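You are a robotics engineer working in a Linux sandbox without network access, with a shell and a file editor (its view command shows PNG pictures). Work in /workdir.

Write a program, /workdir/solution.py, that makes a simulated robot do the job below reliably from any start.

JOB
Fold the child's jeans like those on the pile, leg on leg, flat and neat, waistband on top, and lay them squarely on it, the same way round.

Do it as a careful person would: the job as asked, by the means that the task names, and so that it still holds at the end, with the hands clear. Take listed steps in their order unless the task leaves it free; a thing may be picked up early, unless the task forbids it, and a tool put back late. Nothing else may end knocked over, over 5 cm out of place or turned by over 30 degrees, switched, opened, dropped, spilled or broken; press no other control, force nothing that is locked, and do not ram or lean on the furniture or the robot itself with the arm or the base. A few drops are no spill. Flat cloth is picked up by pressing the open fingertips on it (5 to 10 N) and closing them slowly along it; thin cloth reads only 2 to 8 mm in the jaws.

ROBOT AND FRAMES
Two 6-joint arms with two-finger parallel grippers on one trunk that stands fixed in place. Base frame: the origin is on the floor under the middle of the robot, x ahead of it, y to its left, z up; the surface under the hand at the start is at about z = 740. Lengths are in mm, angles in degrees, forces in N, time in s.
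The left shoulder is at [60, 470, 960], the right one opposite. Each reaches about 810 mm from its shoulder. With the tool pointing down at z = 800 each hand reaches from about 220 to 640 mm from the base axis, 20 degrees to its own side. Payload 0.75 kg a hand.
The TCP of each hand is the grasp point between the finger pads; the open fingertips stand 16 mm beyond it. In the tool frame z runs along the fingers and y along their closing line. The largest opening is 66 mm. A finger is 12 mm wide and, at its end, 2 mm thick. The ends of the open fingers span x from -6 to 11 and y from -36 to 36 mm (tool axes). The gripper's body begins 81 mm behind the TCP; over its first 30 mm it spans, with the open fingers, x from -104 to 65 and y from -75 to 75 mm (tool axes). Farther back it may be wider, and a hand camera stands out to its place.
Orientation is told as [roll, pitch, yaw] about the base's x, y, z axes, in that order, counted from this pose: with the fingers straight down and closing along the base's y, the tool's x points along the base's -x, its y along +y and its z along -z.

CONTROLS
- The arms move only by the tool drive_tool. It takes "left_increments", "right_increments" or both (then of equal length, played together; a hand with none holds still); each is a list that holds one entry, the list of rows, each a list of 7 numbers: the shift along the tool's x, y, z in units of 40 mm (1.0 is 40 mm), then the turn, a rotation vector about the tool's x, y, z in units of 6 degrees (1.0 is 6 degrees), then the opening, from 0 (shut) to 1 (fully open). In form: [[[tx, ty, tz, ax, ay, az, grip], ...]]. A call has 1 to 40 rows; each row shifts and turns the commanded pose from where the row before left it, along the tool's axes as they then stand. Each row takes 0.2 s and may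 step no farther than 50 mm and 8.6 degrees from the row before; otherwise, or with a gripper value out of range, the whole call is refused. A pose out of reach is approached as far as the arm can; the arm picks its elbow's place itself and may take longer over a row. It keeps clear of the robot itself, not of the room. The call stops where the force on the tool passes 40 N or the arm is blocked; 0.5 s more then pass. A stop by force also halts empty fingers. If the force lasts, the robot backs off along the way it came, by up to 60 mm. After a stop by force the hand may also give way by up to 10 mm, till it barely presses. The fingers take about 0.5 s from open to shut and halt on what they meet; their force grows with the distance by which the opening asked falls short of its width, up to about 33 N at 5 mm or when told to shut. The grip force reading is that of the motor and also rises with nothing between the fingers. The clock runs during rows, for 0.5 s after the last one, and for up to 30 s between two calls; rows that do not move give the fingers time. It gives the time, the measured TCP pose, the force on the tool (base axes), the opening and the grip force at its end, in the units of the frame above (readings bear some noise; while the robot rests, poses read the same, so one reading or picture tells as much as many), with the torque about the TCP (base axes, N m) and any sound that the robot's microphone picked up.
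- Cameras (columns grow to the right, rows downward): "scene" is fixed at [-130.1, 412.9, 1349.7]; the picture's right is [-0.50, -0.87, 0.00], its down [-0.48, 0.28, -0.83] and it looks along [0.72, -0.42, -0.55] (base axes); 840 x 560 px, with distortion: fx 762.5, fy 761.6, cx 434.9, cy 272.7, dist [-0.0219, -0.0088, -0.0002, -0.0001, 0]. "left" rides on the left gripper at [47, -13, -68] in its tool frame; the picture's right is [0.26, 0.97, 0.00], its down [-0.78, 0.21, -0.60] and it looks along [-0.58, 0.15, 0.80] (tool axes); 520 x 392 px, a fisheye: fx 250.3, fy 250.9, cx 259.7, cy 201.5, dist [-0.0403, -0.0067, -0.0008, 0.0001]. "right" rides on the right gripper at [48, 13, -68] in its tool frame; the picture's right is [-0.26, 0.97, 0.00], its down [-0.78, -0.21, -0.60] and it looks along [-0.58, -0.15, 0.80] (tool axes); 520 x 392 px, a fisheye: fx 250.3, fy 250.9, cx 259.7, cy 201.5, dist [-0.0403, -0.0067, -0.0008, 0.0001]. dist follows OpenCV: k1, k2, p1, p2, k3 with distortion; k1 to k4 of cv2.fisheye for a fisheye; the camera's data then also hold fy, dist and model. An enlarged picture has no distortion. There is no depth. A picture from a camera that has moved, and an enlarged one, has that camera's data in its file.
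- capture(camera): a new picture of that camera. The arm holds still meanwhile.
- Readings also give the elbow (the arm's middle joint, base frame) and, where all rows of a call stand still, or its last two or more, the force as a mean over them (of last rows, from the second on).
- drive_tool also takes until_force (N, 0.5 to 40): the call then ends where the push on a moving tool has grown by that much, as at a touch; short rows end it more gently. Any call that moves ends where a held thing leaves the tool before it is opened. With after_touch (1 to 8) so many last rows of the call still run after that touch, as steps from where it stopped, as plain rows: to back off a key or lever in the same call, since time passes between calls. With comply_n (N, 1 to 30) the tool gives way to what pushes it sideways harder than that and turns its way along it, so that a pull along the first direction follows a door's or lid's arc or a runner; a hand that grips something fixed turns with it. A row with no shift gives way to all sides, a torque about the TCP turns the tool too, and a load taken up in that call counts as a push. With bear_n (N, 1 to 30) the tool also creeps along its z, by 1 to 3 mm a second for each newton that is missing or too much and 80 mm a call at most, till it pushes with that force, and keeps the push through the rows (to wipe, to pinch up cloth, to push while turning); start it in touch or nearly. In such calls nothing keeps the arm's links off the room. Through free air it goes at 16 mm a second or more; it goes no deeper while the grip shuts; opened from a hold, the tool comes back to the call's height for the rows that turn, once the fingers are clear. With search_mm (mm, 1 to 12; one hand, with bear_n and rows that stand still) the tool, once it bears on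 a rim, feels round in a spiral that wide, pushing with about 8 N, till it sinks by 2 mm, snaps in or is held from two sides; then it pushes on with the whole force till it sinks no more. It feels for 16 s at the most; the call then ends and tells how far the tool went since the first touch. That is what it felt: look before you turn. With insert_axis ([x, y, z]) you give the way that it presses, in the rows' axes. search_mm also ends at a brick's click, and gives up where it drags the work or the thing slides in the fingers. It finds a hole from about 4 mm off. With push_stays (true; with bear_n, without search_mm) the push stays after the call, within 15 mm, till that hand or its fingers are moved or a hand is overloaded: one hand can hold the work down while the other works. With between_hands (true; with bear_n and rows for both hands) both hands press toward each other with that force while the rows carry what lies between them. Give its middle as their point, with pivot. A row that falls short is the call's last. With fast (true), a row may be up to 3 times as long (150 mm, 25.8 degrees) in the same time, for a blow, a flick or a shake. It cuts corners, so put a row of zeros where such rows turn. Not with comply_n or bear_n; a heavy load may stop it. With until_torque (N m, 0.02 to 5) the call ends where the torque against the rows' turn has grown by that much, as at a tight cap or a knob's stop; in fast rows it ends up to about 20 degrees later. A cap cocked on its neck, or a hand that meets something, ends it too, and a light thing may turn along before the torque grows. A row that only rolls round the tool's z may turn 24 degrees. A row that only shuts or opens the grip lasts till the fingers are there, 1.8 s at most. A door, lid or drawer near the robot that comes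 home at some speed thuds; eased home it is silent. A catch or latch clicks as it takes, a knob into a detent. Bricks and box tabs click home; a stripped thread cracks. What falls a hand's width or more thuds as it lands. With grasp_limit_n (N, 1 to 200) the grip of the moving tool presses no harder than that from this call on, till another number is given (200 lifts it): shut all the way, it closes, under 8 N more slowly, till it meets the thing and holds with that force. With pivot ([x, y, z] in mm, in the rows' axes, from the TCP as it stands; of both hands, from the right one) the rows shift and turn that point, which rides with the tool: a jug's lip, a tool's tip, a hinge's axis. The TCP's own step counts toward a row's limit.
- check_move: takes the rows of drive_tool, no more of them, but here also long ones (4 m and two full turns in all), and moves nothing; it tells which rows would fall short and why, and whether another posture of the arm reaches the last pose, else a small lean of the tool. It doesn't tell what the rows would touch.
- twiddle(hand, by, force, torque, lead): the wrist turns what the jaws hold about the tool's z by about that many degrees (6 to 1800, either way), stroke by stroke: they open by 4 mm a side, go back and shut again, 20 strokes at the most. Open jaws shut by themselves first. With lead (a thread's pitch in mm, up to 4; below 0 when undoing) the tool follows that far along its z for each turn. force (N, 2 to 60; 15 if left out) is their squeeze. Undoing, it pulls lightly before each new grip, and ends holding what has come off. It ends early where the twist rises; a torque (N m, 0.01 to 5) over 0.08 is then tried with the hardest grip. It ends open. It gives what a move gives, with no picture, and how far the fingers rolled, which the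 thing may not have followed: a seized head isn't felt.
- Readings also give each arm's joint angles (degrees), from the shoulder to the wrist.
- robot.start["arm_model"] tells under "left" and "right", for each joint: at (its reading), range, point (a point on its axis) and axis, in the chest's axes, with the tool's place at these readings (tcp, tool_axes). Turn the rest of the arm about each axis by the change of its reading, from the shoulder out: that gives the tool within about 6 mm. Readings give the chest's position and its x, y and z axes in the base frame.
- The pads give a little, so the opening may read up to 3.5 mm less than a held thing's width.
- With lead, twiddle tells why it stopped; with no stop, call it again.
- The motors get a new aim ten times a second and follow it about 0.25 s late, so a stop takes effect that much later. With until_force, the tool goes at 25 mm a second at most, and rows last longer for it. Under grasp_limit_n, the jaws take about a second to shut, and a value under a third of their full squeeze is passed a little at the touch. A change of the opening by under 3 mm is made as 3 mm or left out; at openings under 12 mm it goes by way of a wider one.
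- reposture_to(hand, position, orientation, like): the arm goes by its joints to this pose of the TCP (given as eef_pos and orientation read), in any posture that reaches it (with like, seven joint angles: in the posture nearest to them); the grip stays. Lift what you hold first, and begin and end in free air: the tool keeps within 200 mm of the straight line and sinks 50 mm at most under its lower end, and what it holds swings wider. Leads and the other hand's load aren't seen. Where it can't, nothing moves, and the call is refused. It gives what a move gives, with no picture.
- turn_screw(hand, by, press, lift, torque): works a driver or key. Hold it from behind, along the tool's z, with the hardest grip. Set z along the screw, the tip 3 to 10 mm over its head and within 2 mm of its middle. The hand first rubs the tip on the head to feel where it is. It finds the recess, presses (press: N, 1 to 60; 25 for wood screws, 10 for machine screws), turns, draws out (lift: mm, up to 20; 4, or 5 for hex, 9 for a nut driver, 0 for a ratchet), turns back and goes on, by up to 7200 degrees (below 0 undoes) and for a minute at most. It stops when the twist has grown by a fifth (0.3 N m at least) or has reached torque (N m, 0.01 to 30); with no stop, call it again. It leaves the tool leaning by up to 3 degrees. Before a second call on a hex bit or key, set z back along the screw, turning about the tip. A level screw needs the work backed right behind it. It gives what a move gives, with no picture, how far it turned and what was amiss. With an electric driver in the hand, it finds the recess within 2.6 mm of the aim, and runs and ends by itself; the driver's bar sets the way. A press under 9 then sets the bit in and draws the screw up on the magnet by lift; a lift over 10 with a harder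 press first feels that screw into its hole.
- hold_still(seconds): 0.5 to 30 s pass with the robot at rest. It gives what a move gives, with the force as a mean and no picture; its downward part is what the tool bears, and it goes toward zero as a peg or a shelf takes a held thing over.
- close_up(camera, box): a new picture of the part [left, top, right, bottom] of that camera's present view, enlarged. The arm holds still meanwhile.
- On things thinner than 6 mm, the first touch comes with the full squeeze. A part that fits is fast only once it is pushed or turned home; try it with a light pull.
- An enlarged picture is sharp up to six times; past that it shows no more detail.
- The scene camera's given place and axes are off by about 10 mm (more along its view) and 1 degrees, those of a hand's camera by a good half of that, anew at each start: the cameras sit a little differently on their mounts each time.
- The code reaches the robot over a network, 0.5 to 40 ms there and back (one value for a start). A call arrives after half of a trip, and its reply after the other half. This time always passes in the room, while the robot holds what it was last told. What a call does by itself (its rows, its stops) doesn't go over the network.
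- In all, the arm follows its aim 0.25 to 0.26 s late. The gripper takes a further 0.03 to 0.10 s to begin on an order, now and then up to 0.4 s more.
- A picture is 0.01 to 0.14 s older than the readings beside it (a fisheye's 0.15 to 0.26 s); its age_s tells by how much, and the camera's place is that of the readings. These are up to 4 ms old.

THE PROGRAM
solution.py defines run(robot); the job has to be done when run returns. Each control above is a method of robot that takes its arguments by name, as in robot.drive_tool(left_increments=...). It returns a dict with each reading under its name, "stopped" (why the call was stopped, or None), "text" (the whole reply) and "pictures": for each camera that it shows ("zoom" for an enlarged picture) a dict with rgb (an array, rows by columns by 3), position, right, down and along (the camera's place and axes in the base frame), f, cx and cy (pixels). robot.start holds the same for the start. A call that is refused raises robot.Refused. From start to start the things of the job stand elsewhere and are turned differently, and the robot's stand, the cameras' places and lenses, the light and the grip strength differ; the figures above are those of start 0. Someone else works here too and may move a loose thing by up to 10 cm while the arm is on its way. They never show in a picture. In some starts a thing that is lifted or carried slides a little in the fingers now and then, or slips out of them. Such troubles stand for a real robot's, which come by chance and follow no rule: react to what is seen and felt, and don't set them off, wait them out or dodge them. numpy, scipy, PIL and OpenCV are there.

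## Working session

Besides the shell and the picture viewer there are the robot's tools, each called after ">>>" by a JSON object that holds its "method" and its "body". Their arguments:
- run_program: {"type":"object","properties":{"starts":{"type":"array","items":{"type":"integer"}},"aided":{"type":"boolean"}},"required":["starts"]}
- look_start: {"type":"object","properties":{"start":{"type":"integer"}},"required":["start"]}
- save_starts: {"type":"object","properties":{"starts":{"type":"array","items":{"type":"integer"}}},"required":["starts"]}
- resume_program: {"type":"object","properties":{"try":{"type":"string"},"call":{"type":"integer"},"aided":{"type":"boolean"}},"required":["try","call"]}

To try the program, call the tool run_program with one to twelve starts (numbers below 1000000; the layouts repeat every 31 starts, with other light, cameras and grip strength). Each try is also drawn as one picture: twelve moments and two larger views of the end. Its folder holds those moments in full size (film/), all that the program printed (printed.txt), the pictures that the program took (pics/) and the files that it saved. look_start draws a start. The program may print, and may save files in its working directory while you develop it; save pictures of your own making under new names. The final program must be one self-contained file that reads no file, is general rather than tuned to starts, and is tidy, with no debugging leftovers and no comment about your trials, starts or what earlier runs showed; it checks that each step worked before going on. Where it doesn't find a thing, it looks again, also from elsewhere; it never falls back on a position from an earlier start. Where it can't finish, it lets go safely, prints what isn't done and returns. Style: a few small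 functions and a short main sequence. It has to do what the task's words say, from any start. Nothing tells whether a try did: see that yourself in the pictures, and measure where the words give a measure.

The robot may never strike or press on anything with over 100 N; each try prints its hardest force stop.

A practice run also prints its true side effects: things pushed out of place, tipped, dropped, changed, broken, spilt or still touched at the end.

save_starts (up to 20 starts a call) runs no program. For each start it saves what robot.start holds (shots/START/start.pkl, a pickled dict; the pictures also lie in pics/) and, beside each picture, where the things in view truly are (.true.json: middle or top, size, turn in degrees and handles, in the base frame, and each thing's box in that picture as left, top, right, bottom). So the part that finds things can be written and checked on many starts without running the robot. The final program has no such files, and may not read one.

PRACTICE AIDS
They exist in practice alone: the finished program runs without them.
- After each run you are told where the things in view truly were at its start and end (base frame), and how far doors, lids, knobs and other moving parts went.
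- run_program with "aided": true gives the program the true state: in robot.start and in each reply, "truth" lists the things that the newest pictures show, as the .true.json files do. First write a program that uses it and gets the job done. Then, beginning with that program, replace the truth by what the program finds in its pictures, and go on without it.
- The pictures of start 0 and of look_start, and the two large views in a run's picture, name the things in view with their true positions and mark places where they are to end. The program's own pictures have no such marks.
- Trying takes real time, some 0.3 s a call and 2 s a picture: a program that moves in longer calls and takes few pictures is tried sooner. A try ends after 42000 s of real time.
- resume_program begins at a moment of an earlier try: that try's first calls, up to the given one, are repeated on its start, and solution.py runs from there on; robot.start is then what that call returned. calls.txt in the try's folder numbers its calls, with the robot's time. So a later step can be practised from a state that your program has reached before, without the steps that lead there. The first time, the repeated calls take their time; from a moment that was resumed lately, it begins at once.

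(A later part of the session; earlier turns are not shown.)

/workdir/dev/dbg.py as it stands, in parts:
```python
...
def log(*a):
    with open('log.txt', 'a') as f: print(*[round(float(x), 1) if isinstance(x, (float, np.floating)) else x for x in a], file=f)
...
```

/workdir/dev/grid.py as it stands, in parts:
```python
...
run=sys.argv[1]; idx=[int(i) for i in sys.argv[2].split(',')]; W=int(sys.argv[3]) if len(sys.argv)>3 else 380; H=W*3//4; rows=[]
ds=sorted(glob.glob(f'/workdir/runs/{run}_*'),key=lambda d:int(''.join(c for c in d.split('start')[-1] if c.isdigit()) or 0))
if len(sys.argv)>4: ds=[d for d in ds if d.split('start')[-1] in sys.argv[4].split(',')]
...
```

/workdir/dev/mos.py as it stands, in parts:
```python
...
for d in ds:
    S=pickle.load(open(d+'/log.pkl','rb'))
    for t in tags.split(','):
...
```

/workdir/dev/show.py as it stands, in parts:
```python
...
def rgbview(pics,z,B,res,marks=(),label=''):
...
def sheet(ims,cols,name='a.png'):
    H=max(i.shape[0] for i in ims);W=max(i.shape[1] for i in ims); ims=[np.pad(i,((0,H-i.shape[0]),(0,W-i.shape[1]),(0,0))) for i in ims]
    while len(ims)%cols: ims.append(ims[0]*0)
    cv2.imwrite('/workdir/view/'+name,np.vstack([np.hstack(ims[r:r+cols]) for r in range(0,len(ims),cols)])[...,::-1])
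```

View /workdir/view/a.png

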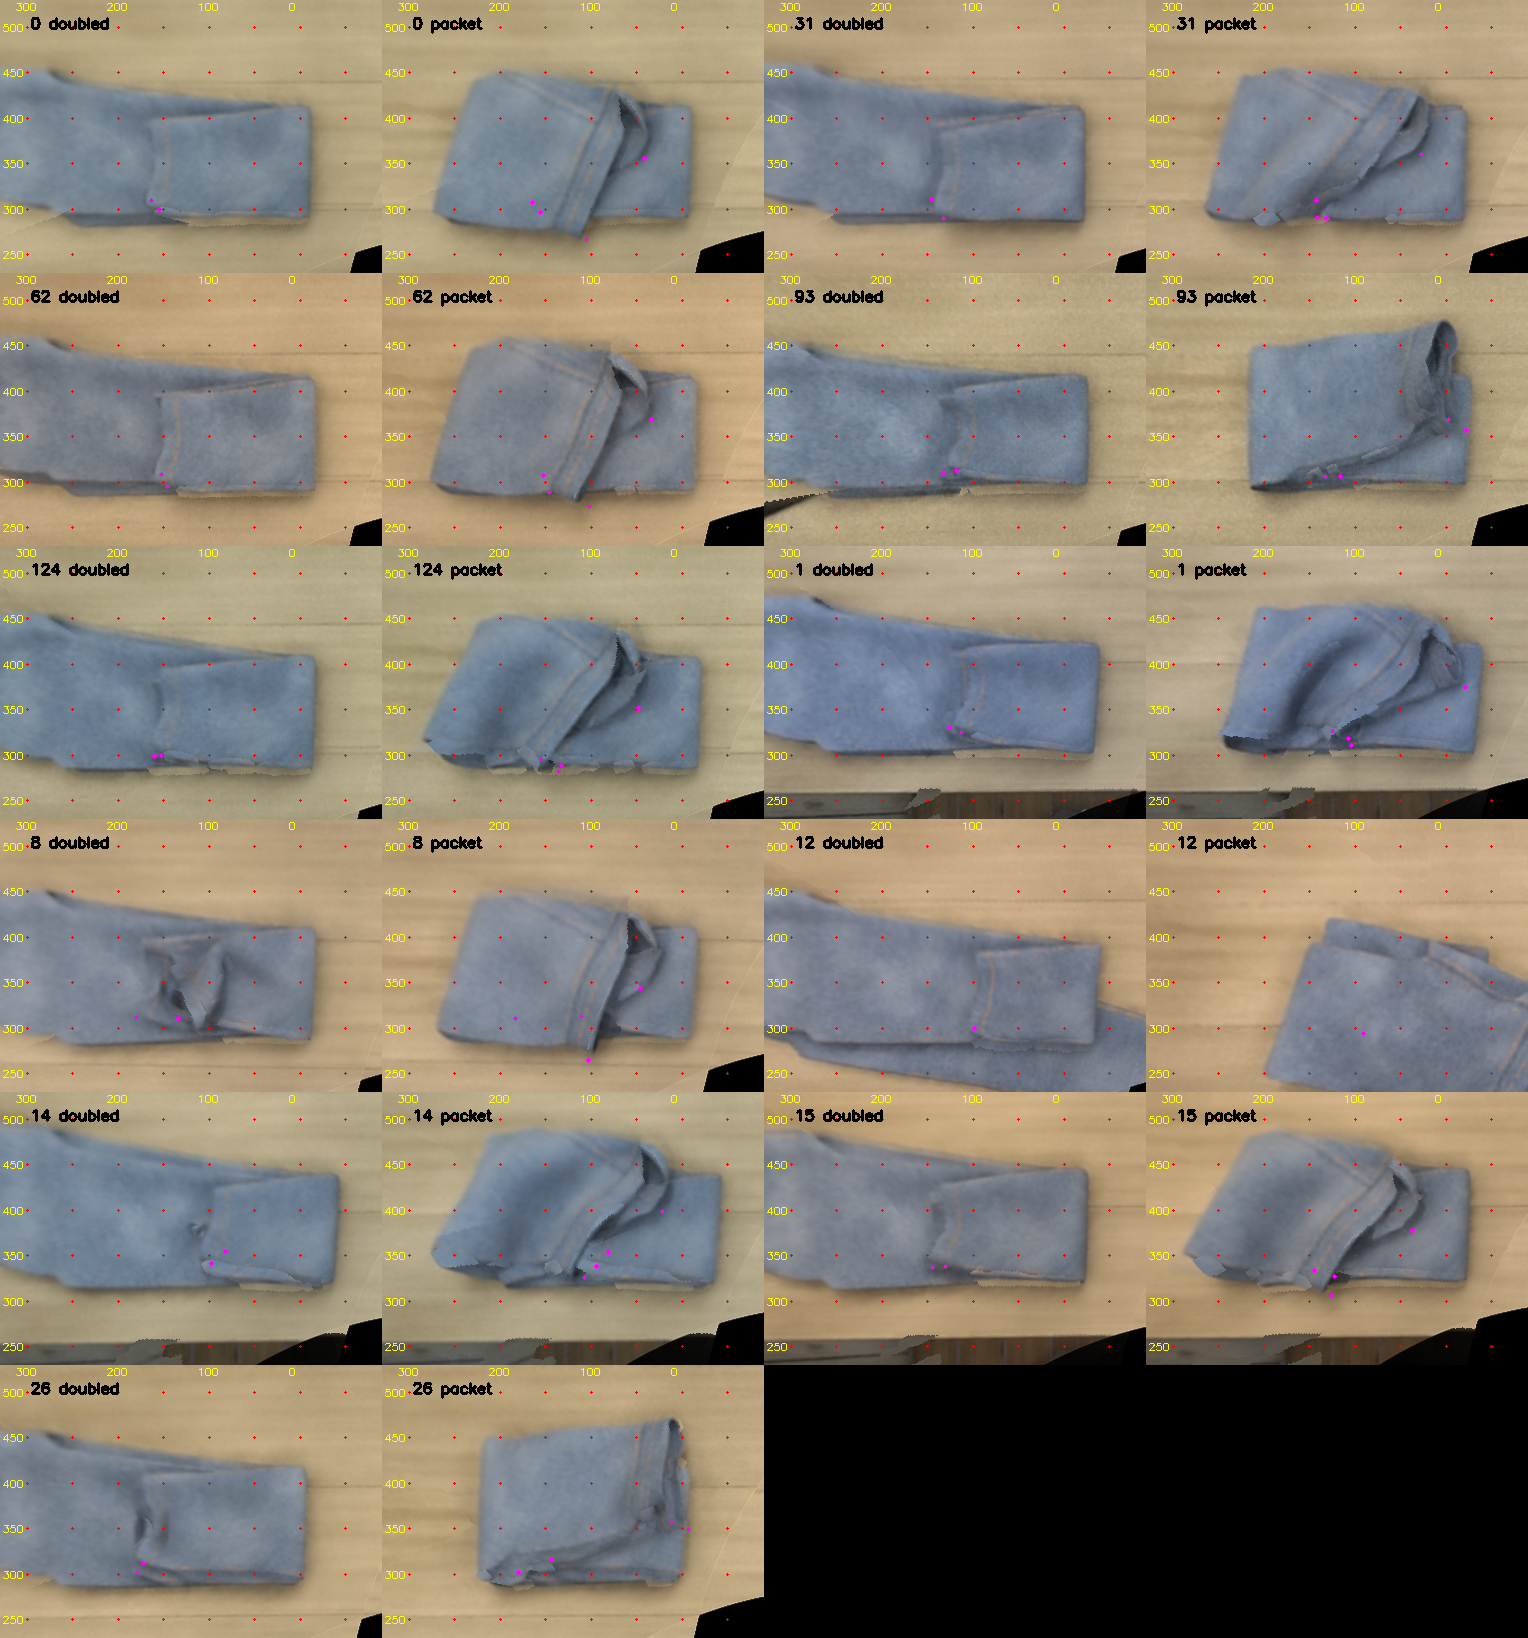

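```bash
cd /workdir; for s in 0 31 62 93 124 1 8 9 12 14 15 26; do echo "--- $s"; sed -n '/== pinch2/,/== fold2/p' runs/016_start$s/log.txt | grep -v truth | grep -E "w=|held|Trouble" | awk 'NR>=3' | grep -v "w=65.[0-9]*$" | cut -c1-110 | awk 'NR==1||NR==3||NR==5||NR==7||NR==6'; done; tail -8 runs/016_start9/log.txt
```

```text
--- 0
#50 t=55.0 l goal=[370, 390, 729] off=[13, 2, 17] ang=3 F=[-4, 8, 26] w=11.1
  > left held 40.4 24.9 of 645.5 165.2
#58 t=65.1 r goal=[318, -171, 728] off=[9, 7, 17] ang=2 F=[-2, -6, 18] w=5.5
#59 t=66.1 r goal=[318, -171, 728] off=[9, 7, 17] ang=2 F=[-2, -6, 18] w=5.9
  > right held 611.2 -29.5 of 645.5 165.2
--- 31
#49 t=52.4 l goal=[376, 446, 731] off=[8, -7, 14] ang=2 F=[-5, -1, 25] w=66.0
#51 t=56.0 l goal=[376, 401, 731] off=[11, -2, 15] ang=3 F=[-4, 2, 21] w=4.4
#53 t=57.6 l goal=[385, 405, 755] off=[-5, 0, -6] ang=1 F=[0, 0, -1] w=2.6
#58 t=65.4 r goal=[321, -179, 729] off=[7, 5, 15] ang=2 F=[-2, -4, 13] w=7.1
#59 t=66.9 r goal=[321, -179, 729] off=[7, 5, 15] ang=2 F=[-2, -6, 13] w=4.3
--- 62
#50 t=53.6 l goal=[373, 384, 729] off=[12, 0, 15] ang=3 F=[-4, 8, 24] w=12.8
  > left held 45.7 28.4 of 644.8 168.3
#54 t=59.4 r goal=[325, -201, 772] off=[3, 5, 8] ang=1 F=[2, 1, 3] w=66.1
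#55 t=60.1 r goal=[322, -206, 764] off=[2, 7, 8] ang=1 F=[1, 1, 2] w=66.1
#58 t=64.2 r goal=[323, -168, 728] off=[8, 5, 16] ang=2 F=[-2, -6, 16] w=8.4
--- 93
#49 t=51.5 l goal=[367, 433, 727] off=[11, -5, 18] ang=3 F=[-7, 0, 30] w=66.0
#51 t=55.7 l goal=[367, 388, 727] off=[16, 3, 19] ang=3 F=[-6, 9, 28] w=10.4
#53 t=56.7 l goal=[379, 395, 755] off=[-2, -1, -4] ang=1 F=[-1, -1, 0] w=5.8
#54 t=59.6 r goal=[321, -207, 772] off=[3, 6, 7] ang=1 F=[1, 1, 2] w=66.0
#55 t=60.4 r goal=[319, -212, 765] off=[4, 6, 7] ang=1 F=[0, 1, 2] w=66.0
--- 124
#50 t=54.4 l goal=[373, 388, 729] off=[12, 2, 16] ang=3 F=[-6, 7, 25] w=11.6
  > left held 39.6 27.0 of 644.9 170.1
#58 t=64.4 r goal=[323, -175, 729] off=[8, 7, 17] ang=3 F=[0, -3, 18] w=7.8
#59 t=65.8 r goal=[323, -175, 729] off=[9, 7, 17] ang=2 F=[0, -5, 17] w=5.1
  > right held 610.7 -27.1 of 644.9 170.1
--- 1
#51 t=54.2 l goal=[411, 392, 730] off=[13, 4, 16] ang=2 F=[-3, 8, 21] w=16.3
  > left held 41.8 25.7 of 652.4 167.2
#59 t=64.4 r goal=[331, -166, 728] off=[9, 4, 17] ang=2 F=[-4, -8, 20] w=9.8
#60 t=65.3 r goal=[331, -166, 728] off=[9, 4, 17] ang=2 F=[-5, -9, 20] w=7.9
  > right held 616.8 -27.2 of 652.4 167.2
--- 8
#50 t=53.6 l goal=[303, 434, 745] off=[0, 1, 1] ang=1 F=[-6, 1, 7] w=14.0
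  > left held 39.4 18.2 of 653.7 160.0
#58 t=63.3 r goal=[297, -120, 725] off=[8, 5, 21] ang=3 F=[-2, -7, 17] w=12.5
#59 t=64.3 r goal=[297, -120, 725] off=[8, 6, 20] ang=3 F=[1, -6, 18] w=11.7
  > right held 624.3 -23.4 of 653.7 160.0
--- 9
#50 t=52.4 l goal=[343, 354, 730] off=[14, 0, 17] ang=3 F=[-5, 10, 28] w=15.6
  > left held 41.5 28.3 of 649.5 168.8
    raise Trouble("the jeans aren't where I saw them")
<run_path>.Trouble: the jeans aren't where I saw them
--- 12
#50 t=53.1 l goal=[371, 424, 732] off=[16, 33, 15] ang=2 F=[-1, 0, 10] w=57.2
  > left held 37.1 30.4 of 641.1 177.4
#59 t=68.3 r goal=[241, -114, 747] off=[0, 4, 3] ang=0 F=[-2, -4, 7] w=2.5
#60 t=69.2 r goal=[241, -114, 747] off=[0, 4, 3] ang=0 F=[-2, -2, 5] w=2.9
  > right held 607.2 -37.1 of 641.1 177.4
--- 14
#50 t=54.4 l goal=[402, 401, 731] off=[12, 3, 16] ang=2 F=[-7, 8, 22] w=12.2
  > left held 39.1 25.7 of 640.7 175.3
#58 t=64.2 r goal=[380, -158, 730] off=[7, 2, 17] ang=2 F=[-3, -8, 16] w=7.8
#59 t=65.6 r goal=[380, -158, 730] off=[8, 2, 17] ang=2 F=[-1, -5, 17] w=5.7
  > right held 605.7 -32.6 of 640.7 175.3
--- 15
#50 t=54.4 l goal=[509, 386, 728] off=[13, 7, 20] ang=2 F=[-4, 6, 17] w=11.5
  > left held 42.0 18.0 of 656.2 162.1
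#58 t=64.1 r goal=[382, -165, 729] off=[7, 3, 15] ang=2 F=[-4, -8, 18] w=7.7
#59 t=65.0 r goal=[382, -165, 729] off=[7, 3, 15] ang=2 F=[-4, -8, 17] w=7.7
  > right held 619.4 -23.4 of 656.2 162.1
--- 26
#49 t=53.1 l goal=[291, 393, 730] off=[11, -5, 16] ang=3 F=[1, -1, 6] w=66.1
#52 t=57.5 l goal=[302, 342, 740] off=[0, 2, 8] ang=1 F=[-2, 5, 8] w=10.5
#54 t=59.3 l goal=[303, 413, 755] off=[-2, -1, 0] ang=0 F=[3, -3, -3] w=4.5
#55 t=62.5 r goal=[241, -195, 772] off=[2, 4, 9] ang=1 F=[1, 2, 2] w=66.1
#56 t=63.2 r goal=[239, -199, 763] off=[3, 4, 8] ang=1 F=[1, 1, 2] w=66.1
                    ~~~~~~~~~~~~~~~~~^^^^^^^^^^^^^^^^^^^
  File "solution.py", line 626, in take_by_both_ends
    places[hand] = strip.place_of(pinch(arms, strip, {hand: (spot, outward)}, C["squeeze2"])[hand])
                                  ~~~~~^^^^^^^^^^^^^^^^^^^^^^^^^^^^^^^^^^^^^^^^^^^^^^^^^^^^^
  File "solution.py", line 539, in pinch
    raise Trouble("the jeans aren't where I saw them")
<run_path>.Trouble: the jeans aren't where I saw them
```

```bash
cd /workdir/dev; cat > raw.py <<'E'
# raw.py RUN tag idx[,idx] cols W [starts] [crop x0,y0,x1,y1]
from show import *
run,tag,idx,cols,W=sys.argv[1:6]; W=int(W)
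ds=sorted(glob.glob(f'/workdir/runs/{run}_*'),key=lambda d:int(''.join(c for c in d.split('start')[-1] if c.isdigit()) or 0))
if len(sys.argv)>6 and sys.argv[6]!='all': ds=[d for s in sys.argv[6].split(',') for d in ds if d.split('start')[-1]==s]
crop=[int(c) for c in sys.argv[7].split(',')] if len(sys.argv)>7 else None
ims=[]
for d in ds:
    S=pickle.load(open(d+'/log.pkl','rb'))
    ps=[p for p in S['pics'] if p['tag'] in tag.split(',')]
    for i in idx.split(','):
        if int(i)>=len(ps) or not ps: ims.append(np.zeros((10,10,3),np.uint8)); continue
        im=ps[int(i)]['rgb'].astype(np.float32); im=np.clip(im*165/np.percentile(im.mean(2),90),0,255).astype(np.uint8)
        if crop: im=im[crop[1]:crop[3],crop[0]:crop[2]]
        im=cv2.resize(im,(W,W*im.shape[0]//im.shape[1]),interpolation=cv2.INTER_CUBIC)
        cv2.putText(im,d.split('start')[-1]+' '+ps[int(i)]['tag']+' '+i,(5,15),0,0.5,(255,255,0),1); ims.append(im)
sheet(ims,int(cols))
E
python3 raw.py 016 pinch2,fold3 0,1,4 6 290 0,31,62,93,124,1,8,12,14,15,26
```

```text
(no output)
```

View /workdir/view/a.png

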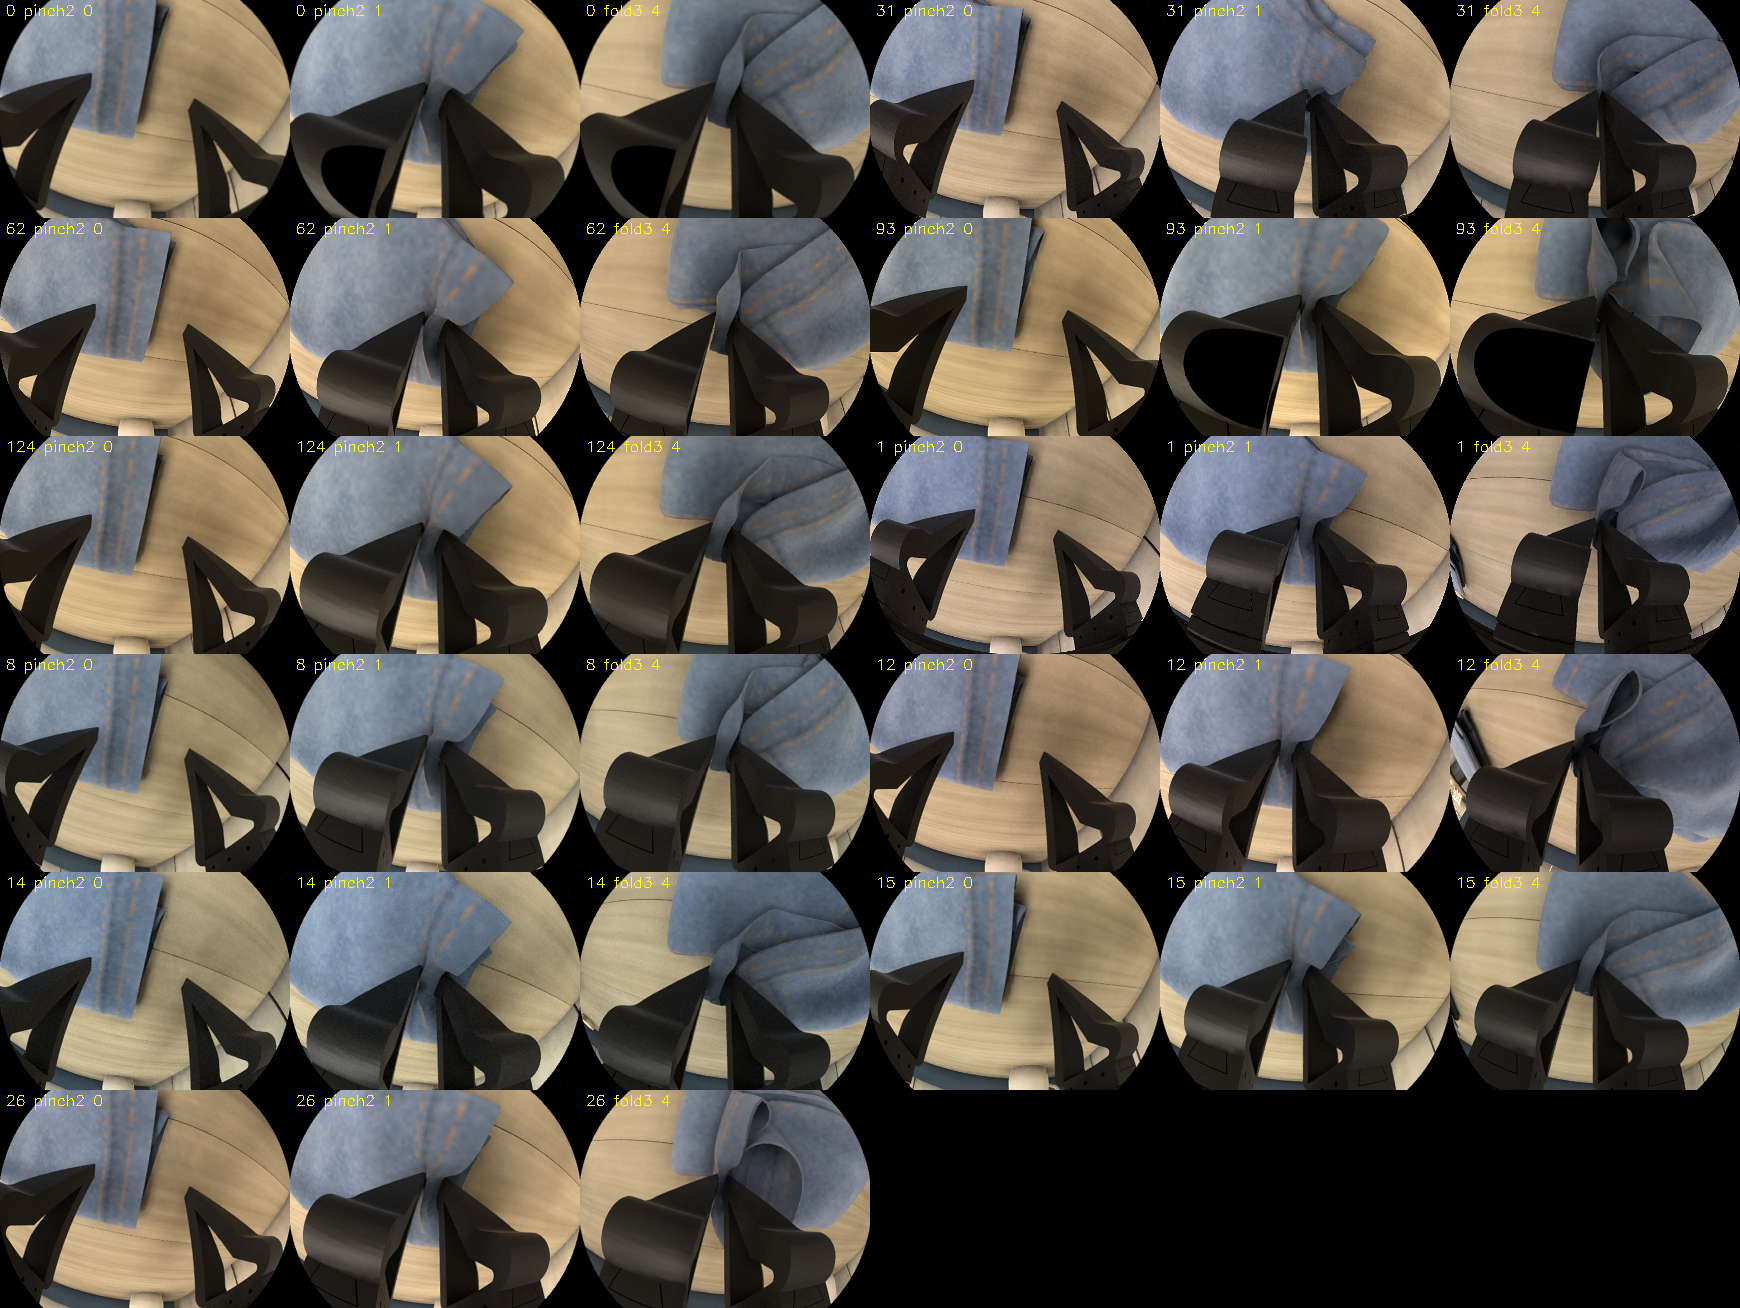

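```bash
cd /workdir/dev; cat > pv.py <<'E'
from show import *
ims=[]
for s in (93,26,0,15):
    S=pickle.load(open(f'/workdir/runs/016_start{s}/log.pkl','rb'))
    c=[p for p in S['pics'] if p['tag']=='pile'][-1]['truth']['folded jeans']['centre']
    B=[c[0]-150,c[0]+150,c[1]-140,c[1]+140]
    ims.append(rgbview([p for p in S['pics'] if p['tag']=='pile'][:2],792,B,0.65,label=f'{s} pile'))
for s in (93,26):
    S=pickle.load(open(f'/workdir/runs/016_start{s}/log.pkl','rb'))
    c=[p for p in S['pics'] if p['tag']=='pile'][-1]['truth']['folded jeans']['centre']
    B=[c[0]-150,c[0]+150,c[1]-140,c[1]+140]
    ims.append(rgbview([p for p in S['pics'] if p['tag']=='end'],815,B,0.65,label=f'{s} end'))
    ps=[p for p in S['pics'] if p['tag']=='lay']; ims.append(cv2.resize(ps[-1]['rgb'][60:260,170:380],(430,410)))
sheet(ims,4)
E
python3 pv.py; cat e7.py
```

```text
def arc(start, end, height, count):
    return [start + (end - start) * (1 - np.cos(np.pi * s)) / 2 + UP * height * np.sin(np.pi * s) for s in np.arange(1, count + 1) / count]

def reach(arms, hand, tip, axes):
    """Lean the tool away from its shoulder just enough to reach."""
    away = heading(tip - arms.model[hand]["point"][1])
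    for lean in range(0, 50, 2):
        leaned = turn(np.radians(lean) * bearing(away - 90)) @ axes
        if arms.stretch(hand, tip, leaned) < 580: break
    return tip, leaned

def views(arms, robot, name, left=(340, 330, 1000, 0, 25, 180), right=(300, -120, 960, 0, 18, 180)):
    tag(name); look(arms, {h: v for h, v in dict(left=left, right=right).items() if v}); robot.capture(camera='scene')

def main(robot):
    arms = resumed(robot); robot.capture(camera='left')
    K = np.array(robot.things['small jeans']['own_corners']); hem, waist = K[0] * [1, 1, 0], K[3] * [1, 1, 0]
    U = bearing(heading(hem - waist) + 5.5); W = bearing(heading(U) + 90); O = waist + 125 * W + TABLE * UP
    az = heading(W); log('az', az, 'O', O)
    spots = {'left': (O + 45 * U - 70 * W, -U), 'right': (O + 602 * U - 135 * W, U)}
    at = lambda z: {h: (p + 33 * d + z * UP, tool(az)) for h, (p, d) in spots.items()}
    tag('pinch')
    arms.move({h: [at(90)[h], at(35)[h]] for h in HANDS}); arms.settle(at(35)); [arms.picture(h) for h in HANDS]
    arms.shift({h: -33 * UP for h in HANDS}, step=12)
    arms.shift({h: -40 * d for h, (p, d) in spots.items()}, step=4.01, grips={h: 0.0 for h in HANDS}, grasp_limit_n=15)
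    arms.follow({h: [arms.goal[h]] * 2 for h in HANDS}); [arms.picture(h) for h in HANDS]; robot.capture(camera='scene')
    tag('carry')
    phi = 25; n = bearing(phi); U2 = bearing(phi - 90); C = vec(420, 150, TABLE)
    O2 = C - 349 * U2 + 93 * n
    Q = lambda u, v, z, s=0: O2 + (u + s) * U2 - v * n + z * UP
    arms.move({'left': [(spots['left'][0] + 30 * UP, tool(az)), (Q(45, 70, 30, 130), tool(phi)), (Q(45, 70, 20, 130), tool(phi))],
               'right': [(spots['right'][0] + 40 * UP, tool(az)), (Q(602, 135, 70, 130) - 8 * U2, tool(phi)), (Q(602, 135, 70, 130), tool(phi))]}, step=25)
    robot.capture(camera='scene')
    tag('fold2')
    path = [reach(arms, 'right', p, tool(phi)) for p in arc(Q(602, 135, 40, 130), Q(2 * 468 - 602, 122, 28, 130), 80, 14)[1:]]
    arms.follow({'right': path}); arms.settle({'right': path[-1]}); robot.capture(camera='scene'); arms.picture('right')
    arms.set_grip({'right': 1.0}); arms.shift({'right': 80 * UP}, step=30)
    views(arms, robot, 'after2', None, (350, -60, 960, 20, 5, 180))
    tag('fold3')
    arms.move({'left': (Q(45, 70, 25), tool(phi))}, step=20)
    path = [reach(arms, 'left', p, tool(phi)) for p in arc(Q(45, 70, 25), Q(2 * 230 - 45, 70, 40), 135, 18)]
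    arms.follow({'left': path[:9]}); robot.capture(camera='scene'); arms.follow({'left': path[9:]})
    arms.settle({'left': path[-1]}); robot.capture(camera='scene'); arms.picture('left')
    arms.set_grip({'left': 1.0}); arms.shift({'left': 80 * UP}, step=30)
    views(arms, robot, 'after3', (380, 190, 1000, 0, 22, 180), (330, -60, 900, 60, 0, 0))
```

View /workdir/view/a.png

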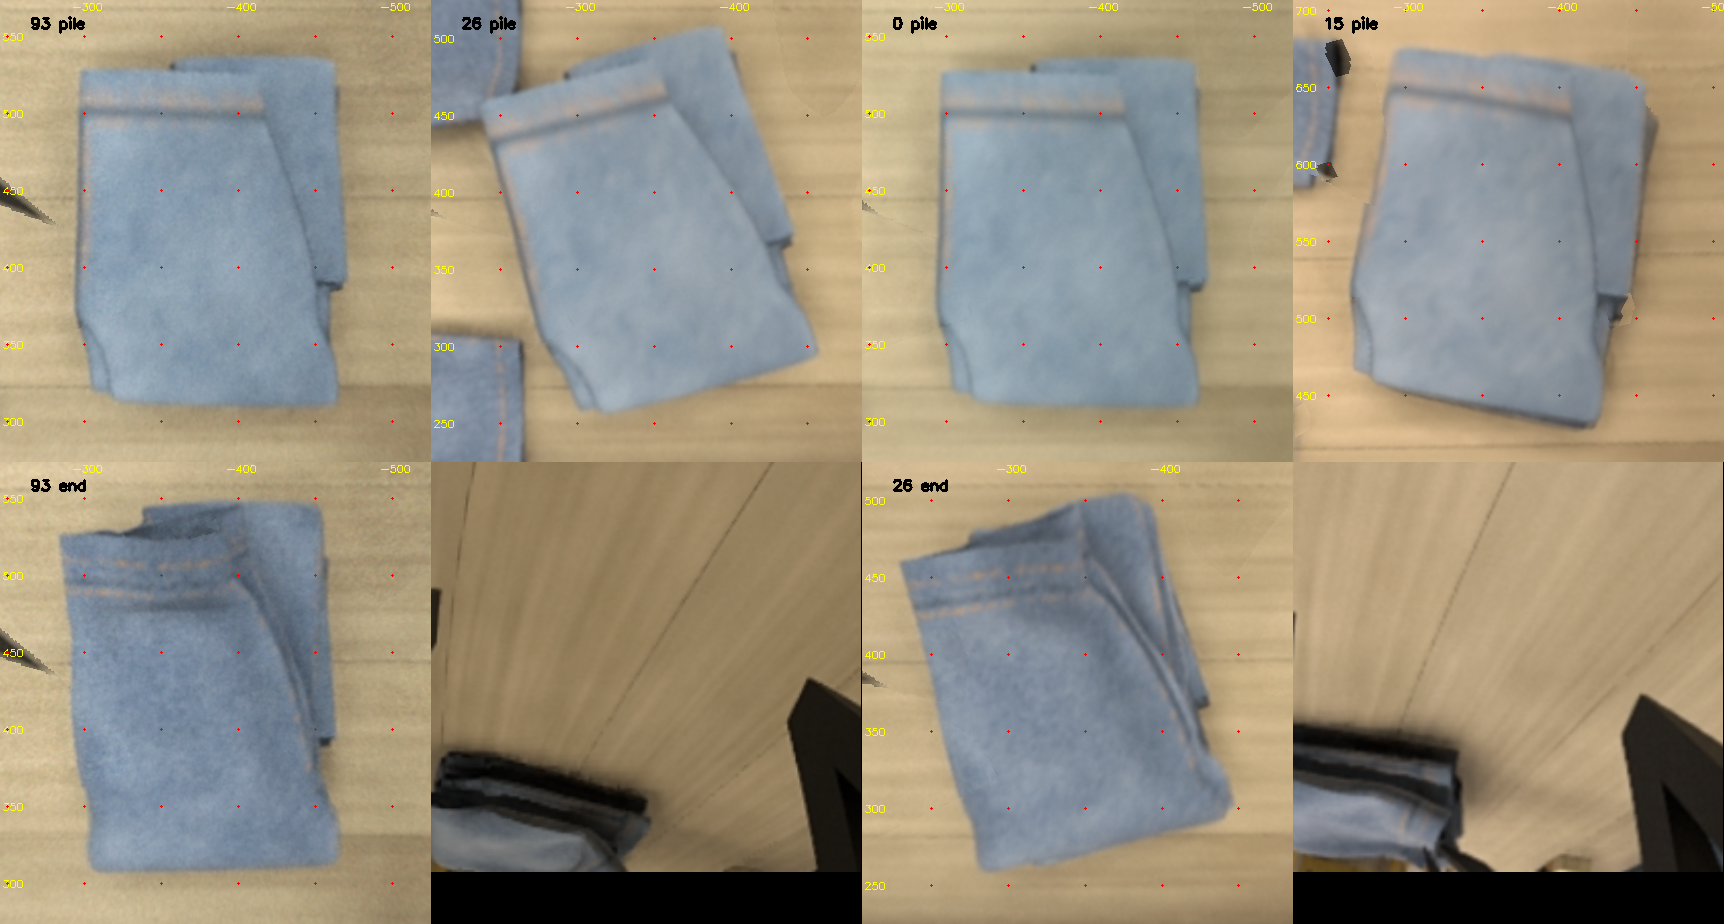

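```bash
cd /workdir/dev; cat res.py; cut -c1-300 state.py; cat mock.py; sed -n 40,50p ../runs/016_start93/calls.txt; grep -n "#4[0-9]" ../runs/016_start93/log.txt; for s in 8 12 26; do grep -B2 -A2 '!!' ../runs/016_start$s/log.txt | cut -c1-220; done; sed -n '/== pinch2/,/== fold2/p' ../runs/016_start12/log.txt | grep -v truth
```

```text
# res.py RUN_START -> dev/state.py with the arm model and calibration, for resumed tries
import sys,pickle,re,numpy as np
d='/workdir/runs/'+sys.argv[1]; s=d.split('start')[-1]
S=pickle.load(open(d+'/log.pkl','rb'))
if 'state' in S: st=S['state']
else:
    st=dict(arm_model=pickle.load(open(f'/workdir/shots/{s}/start.pkl','rb'))['arm_model'],errors={})
    for h in('left','right'):
        p=[p for p in S['pics'] if p['hand']==h and p['tag']!='survey']
        st['errors'][h]=np.linalg.lstsq(np.vstack([q['motions'] for q in p]),np.concatenate([q['error'] for q in p]),rcond=1e-9)[0].tolist()
    st['things']=S['pics'][-1]['truth']
open('/workdir/dev/state.py','w').write('\nSTATE = '+repr(st)+'''
def resumed(robot):
    robot.start = dict(robot.start, arm_model=STATE['arm_model']); arms = Arms(robot); SAVE['state'] = STATE
    robot.things = dict(STATE['things'], **robot.things)
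    arms.errors = {h: np.array(e) for h, e in STATE['errors'].items()}; arms.start_from_readings()
    arms.grip = {h: 1.0 if arms.width(h) > 40 else 0.0 for h in HANDS}
    return arms
''')
print({h:np.round(np.r_[np.degrees(e[:9]),e[9:]],1).tolist() for h,e in st['errors'].items()})

STATE = {'arm_model': {'left': {'at': [9.33, -1.12, 0.0, 97.82, -0.03, 83.9, 9.18], 'range': [[-175.0, 175.0], [-104.0, 70.0], [0.0, 0.0], [2.0, 178.0], [-175.0, 175.0], [-105.0, 126.0], [-175.0, 175.0]], 'point': [[60.0, 470.0, -48.0], [60.0, 470.0, 0.0], [60.0, 470.0, 0.0], [113.0, 461.3, 301.1], 
def resumed(robot):
    robot.start = dict(robot.start, arm_model=STATE['arm_model']); arms = Arms(robot); SAVE['state'] = STATE
    robot.things = dict(STATE['things'], **robot.things)
    arms.errors = {h: np.array(e) for h, e in STATE['errors'].items()}; arms.start_from_readings()
    arms.grip = {h: 1.0 if arms.width(h) > 40 else 0.0 for h in HANDS}
    return arms
# kinematic dry run of solution.py: vision stubbed from truth; checks code paths and joint ranges.  mock.py START px py dir
import sys,os; sys.path.insert(0,'/workdir'); os.makedirs('/tmp/mock',exist_ok=True); os.chdir('/tmp/mock')
import numpy as np, pickle, json, glob, cv2, solution as S
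from scipy.spatial.transform import Rotation
from solution import *
def one(s,pl):
    if os.path.exists('log.txt'): os.remove('log.txt')
    start=pickle.load(open(f'/workdir/shots/{s}/start.pkl','rb'))
    K=[t for f in glob.glob(f'/workdir/shots/{s}/pics/*.true.json') for t in json.load(open(f))['things'] if t['name']=='small jeans'][0]
    K=np.array(K['own_corners'])*[1,1,0]; O=(K[2]+K[3])/2; az=heading((K[0]+K[1])/2-O); bad=[]
    def poly(P,O,az):
        g=grid(np.arange(-10,660,2.5),np.arange(-200,200,2.5),0).reshape(-1,3); g=g[[cv2.pointPolygonTest(np.float32(P),tuple(q[:2]),False)>=0 for q in g]]
        return O+g[:,:2]@[bearing(az),bearing(az+90)]
    half=[(0,0),(0,125),(190,180),(644,187),(644,82),(175,0)]
    class R:
        Refused=Exception
        def __init__(r):
            r.start=start; r.rep=dict(start); r.M={h:dict(start['arm_model'][h],chest=vec(*start['chest position'])) for h in HANDS}
            r.a={h:vec(*start[h+'_joint angles']) for h in HANDS}; r.p={h:joint_motions(r.M[h],r.a[h],np.zeros(3))[1] for h in HANDS}
        def drive_tool(r,**kw):
            for h in HANDS:
                for row in kw.get(h+'_increments',[[]])[0]:
                    p,A=r.p[h]; row=np.array(row); p=p+A@row[:3]*40; A=turn(A@np.radians(row[3:6]*6))@A; r.p[h]=p,A; a=r.a[h]; m=r.M[h]; mv=[any(x) for x in m['axis']]; w=vec(200,200,200,1,1,1)
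                    for _ in range(5):
                        J,(at,held)=joint_motions(m,a,p); miss=np.r_[turn_between(held,A),p-at]*w; Q=J*w[:,None]; a[mv]+=np.degrees(np.linalg.solve(Q.T@Q+20*np.eye(6),Q.T@miss))
                    b=[f'J{i+1}={a[i]:.0f}' for i,(lo,hi) in enumerate(m['range']) if mv[i] and not lo+3<a[i]<hi-3]
                    if b or np.linalg.norm(miss)>3: bad.append((S.SAVE.get('tag'),h[0],b,p.round().astype(int).tolist()))
                    r.rep.update({h+'_eef_pos':p.tolist(),h+'_orientation':Rotation.from_matrix(A@FINGERS_DOWN).as_euler('xyz',degrees=True).tolist(),h+'_joint angles':a.tolist(),h+'_width':max(4,66*row[6]),h+'_wrist_force':[0,0,10]})
            r.rep.update(stopped=None,text='',t=r.rep['t']+0.5+0.2*len(next(v for k,v in kw.items() if 'incr' in k)[0])); return dict(r.rep)
    Arms.picture=lambda self,h:dict(hand=h)
    S.calibrate=lambda p:({h:np.zeros(12) for h in HANDS},np.zeros(3)); S.edge_miss=lambda *a:0
    pile=Outline(poly([(0,-85),(0,85),(226,85),(226,-85)],vec(*pl[:2],0)-113*bearing(pl[2]),pl[2]),pl[2]); S.find_pile=lambda *a:pile
    S.denim_patches=lambda *a,**k:[pile.points]
    def cloth(*a):
        t=S.SAVE['tag']
        if t in('survey','pile') and not cloth.__dict__.get('n'): cloth.n=1; return poly(half[1:]+[(u,-v) for u,v in half[-2:0:-1]],O,az)
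        if t=='strip': return poly([(u,-max(v,14)) for u,v in half],O,az)
        if t=='doubled': return poly([(0,-14),(0,-125),(190,-180),(475,-184),(475,-58),(175,-14)],vec(485,468,0),-90)
        return poly([(243,-14),(243,-181),(475,-184),(475,-14)],vec(485,468,0),-90)
    S.cloth_points=cloth
    S.run(R()); L=open('log.txt').read()
    if 'Traceback' in L: print(L[L.index('Traceback'):][-900:])
    seen=set(); print(s,pl,'t',[l for l in L.split('\n') if ' t=' in l][-1].split()[1],[b for b in bad if not((b[0],b[1]) in seen or seen.add((b[0],b[1])))])
for s,pl in {0:(424,-385,0),1:(611,-384,-25),4:(432,-312,27),8:(351,-308,12),9:(400,-358,-20),12:(478,-403,22),14:(496,-405,-28),15:(557,-367,-10),26:(378,-348,16),29:(377,-412,-1),30:(455,-378,28),21:(365,-355,7)}.items(): one(s,pl)
40 45.3 s drive_tool
41 45.3 s capture
42 45.4 s capture
43 47.3 s drive_tool
44 47.4 s capture
45 47.4 s capture
46 49.5 s drive_tool
47 50.3 s drive_tool
48 50.3 s capture
49 51.5 s drive_tool
50 54.8 s drive_tool
54:#40 t=45.3 l goal=[370, 296, 1010] off=[-2, 1, 3] ang=1 F=[-6, 3, -3] w=66.0
55:#40 t=45.3 r goal=[318, -102, 1010] off=[-2, 1, 4] ang=1 F=[-6, -7, -5] w=66.0
56:#43 t=47.3 l goal=[373, 302, 1010] off=[2, -1, 1] ang=1 F=[3, -2, 3] w=66.0
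57:#43 t=47.3 r goal=[336, -116, 1010] off=[1, 1, 2] ang=0 F=[3, 4, 2] w=66.0
60:#46 t=49.5 l goal=[374, 425, 772] off=[5, -3, 10] ang=1 F=[2, 0, 2] w=66.0
61:#47 t=50.3 l goal=[368, 428, 762] off=[6, -3, 9] ang=1 F=[1, 0, 3] w=66.0
64:#49 t=51.5 l goal=[367, 433, 727] off=[11, -5, 18] ang=3 F=[-7, 0, 30] w=66.0
      truth own [[249, -161, 748], [267, -152, 762], [231, 472, 769], [243, 485, 748]] box [[358, -149], [353, 497], [243, 485], [249, -161]] top 769.0 neck [349.0, 496.0, 760.0]
#49 t=50.6 l goal=[290, 482, 731] off=[10, -3, 13] ang=2 F=[-4, 0, 15] w=65.9
   !! stopped in row 3 (left hand): the force on the tool passed its limit at 40 N (the readings are from after the stop); the commanded pose is now the measured one
      truth own [[249, -161, 748], [266, -153, 761], [237, 455, 770], [253, 468, 750]] box [[358, -149], [346, 478], [237, 455], [249, -161]] top 771.0 neck [341.0, 475.0, 764.0]
#50 t=53.6 l goal=[303, 434, 745] off=[0, 1, 1] ang=1 F=[-6, 1, 7] w=14.0
      truth own [[178, -153, 748], [192, -143, 764], [328, 466, 770], [343, 472, 748]] box [[451, 456], [328, 466], [178, -153], [286, -170]] top 770.0 neck [448.0, 456.0, 758.0]
#50 t=53.1 l goal=[371, 424, 732] off=[16, 33, 15] ang=2 F=[-1, 0, 10] w=57.2
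   !! stopped in row 3 (left hand): the force on the tool passed its limit at 42 N (the readings are from after the stop); the commanded pose is now the measured one
      truth own [[182, -138, 749], [197, -127, 764], [333, 483, 772], [347, 487, 748]] box [[453, 472], [333, 483], [182, -138], [290, -155]] top 772.0 neck [448.0, 472.0, 757.0]
#51 t=57.3 l goal=[387, 458, 747] off=[1, 1, 1] ang=0 F=[-3, 0, 11] w=10.4
--
  > right edge miss -10.5 depth 34.0
#57 t=64.0 r goal=[232, -157, 728] off=[2, -2, 19] ang=1 F=[-3, -5, 3] w=65.9
   !! right hand out of reach, approached as far as the arm can: row 3 (row 3: the arm would meet the robot's body; short by 5.0 mm and 0.0 degrees)
#58 t=64.8 r goal=[234, -159, 741] off=[0, 0, 6] ang=0 F=[-2, -5, 2] w=65.9
   !! right hand out of reach, approached as far as the arm can: row 1 (row 1: the arm would meet the robot's body; short by 5.0 mm and 0.0 degrees)
      truth own [[184, -140, 749], [202, -120, 763], [331, 464, 769], [348, 464, 749]] box [[446, 453], [331, 464], [184, -140], [290, -154]] top 770.0 neck [441.0, 453.0, 759.0]
#59 t=68.3 r goal=[241, -114, 747] off=[0, 4, 3] ang=0 F=[-2, -4, 7] w=2.5
--
#90 t=112.3 r goal=[258, -152, 784] off=[2, 11, 2] ang=1 F=[1, 1, 3] w=65.9
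#92 t=113.1 r goal=[256, -157, 755] off=[4, 16, 31] ang=1 F=[1, 2, 3] w=65.9
   !! right hand out of reach, approached as far as the arm can: row 1 (row 1: the arm would meet the robot's body; short by 9.0 mm and 0.0 degrees)
      truth own [[183, -144, 749], [294, 91, 753], [266, -139, 754], [198, -70, 758]] box [[422, 134], [254, 191], [183, -144], [291, -164]] top 785.0 neck [300.0, -114.0, 771.0]
#93 t=115.2 r goal=[278, -73, 786] off=[-3, -2, -1] ang=1 F=[-1, -4, 3] w=65.9
      truth own [[184, -252, 748], [188, -238, 766], [243, 375, 771], [257, 390, 748]] box [[366, 387], [257, 390], [184, -252], [291, -252]] top 771.0 neck [362.0, 387.0, 761.0]
#49 t=53.1 l goal=[291, 393, 730] off=[11, -5, 16] ang=3 F=[1, -1, 6] w=66.1
   !! stopped in row 3 (left hand): the force on the tool passed its limit at 40 N (the readings are from after the stop); the commanded pose is now the measured one
#50 t=53.8 l goal=[302, 387, 740] off=[1, -1, 7] ang=1 F=[0, 0, 6] w=65.8
      truth own [[184, -252, 748], [187, -238, 765], [244, 360, 770], [262, 371, 750]] box [[360, 372], [244, 360], [184, -252], [291, -252]] top 770.0 neck [355.0, 369.0, 762.0]
--
      truth own [[316, 144, 774], [302, 180, 763], [349, -7, 777], [357, 12, 791]] box [[466, 3], [451, 222], [292, 215], [296, 0]] top 801.0 neck [466.0, 3.0, 763.0]
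#93 t=110.8 r goal=[376, 71, 752] off=[14, -58, 18] ang=2 F=[3, 4, 0] w=65.8
   !! stopped in row 4 (right hand): the force on the tool passed its limit at 40 N (the readings are from after the stop); the commanded pose is now the measured one
      truth own [[315, 144, 774], [302, 180, 762], [347, -5, 781], [359, 12, 788]] box [[465, 1], [451, 221], [292, 214], [297, 0]] top 792.0 neck [465.0, 1.0, 768.0]
#95 t=113.2 r goal=[391, 14, 770] off=[-1, -2, -1] ang=1 F=[1, 2, -1] w=12.9
== pinch2
#46 t=50.1 l goal=[381, 460, 772] off=[4, -2, 5] ang=1 F=[2, -1, 2] w=65.9
#47 t=50.9 l goal=[377, 463, 767] off=[5, -3, 4] ang=1 F=[2, -1, 2] w=65.9
  > left edge miss 5.5 depth 38.0
#49 t=52.1 l goal=[377, 469, 732] off=[9, -6, 14] ang=2 F=[-6, -1, 30] w=65.9
#50 t=53.1 l goal=[371, 424, 732] off=[16, 33, 15] ang=2 F=[-1, 0, 10] w=57.2
   !! stopped in row 3 (left hand): the force on the tool passed its limit at 42 N (the readings are from after the stop); the commanded pose is now the measured one
#51 t=57.3 l goal=[387, 458, 747] off=[1, 1, 1] ang=0 F=[-3, 0, 11] w=10.4
  > left held 37.1 30.4 of 641.1 177.4
#53 t=58.8 l goal=[381, 431, 755] off=[3, 3, -2] ang=0 F=[3, 2, 5] w=4.7
#54 t=62.1 r goal=[235, -159, 772] off=[4, 8, 9] ang=2 F=[1, 1, 2] w=65.9
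#55 t=62.8 r goal=[230, -167, 763] off=[4, 9, 8] ang=2 F=[0, 2, 3] w=65.9
  > right edge miss -10.5 depth 34.0
#57 t=64.0 r goal=[232, -157, 728] off=[2, -2, 19] ang=1 F=[-3, -5, 3] w=65.9
   !! right hand out of reach, approached as far as the arm can: row 3 (row 3: the arm would meet the robot's body; short by 5.0 mm and 0.0 degrees)
#58 t=64.8 r goal=[234, -159, 741] off=[0, 0, 6] ang=0 F=[-2, -5, 2] w=65.9
   !! right hand out of reach, approached as far as the arm can: row 1 (row 1: the arm would meet the robot's body; short by 5.0 mm and 0.0 degrees)
#59 t=68.3 r goal=[241, -114, 747] off=[0, 4, 3] ang=0 F=[-2, -4, 7] w=2.5
#60 t=69.2 r goal=[241, -114, 747] off=[0, 4, 3] ang=0 F=[-2, -2, 5] w=2.9
  > right held 607.2 -37.1 of 641.1 177.4
== fold2
```

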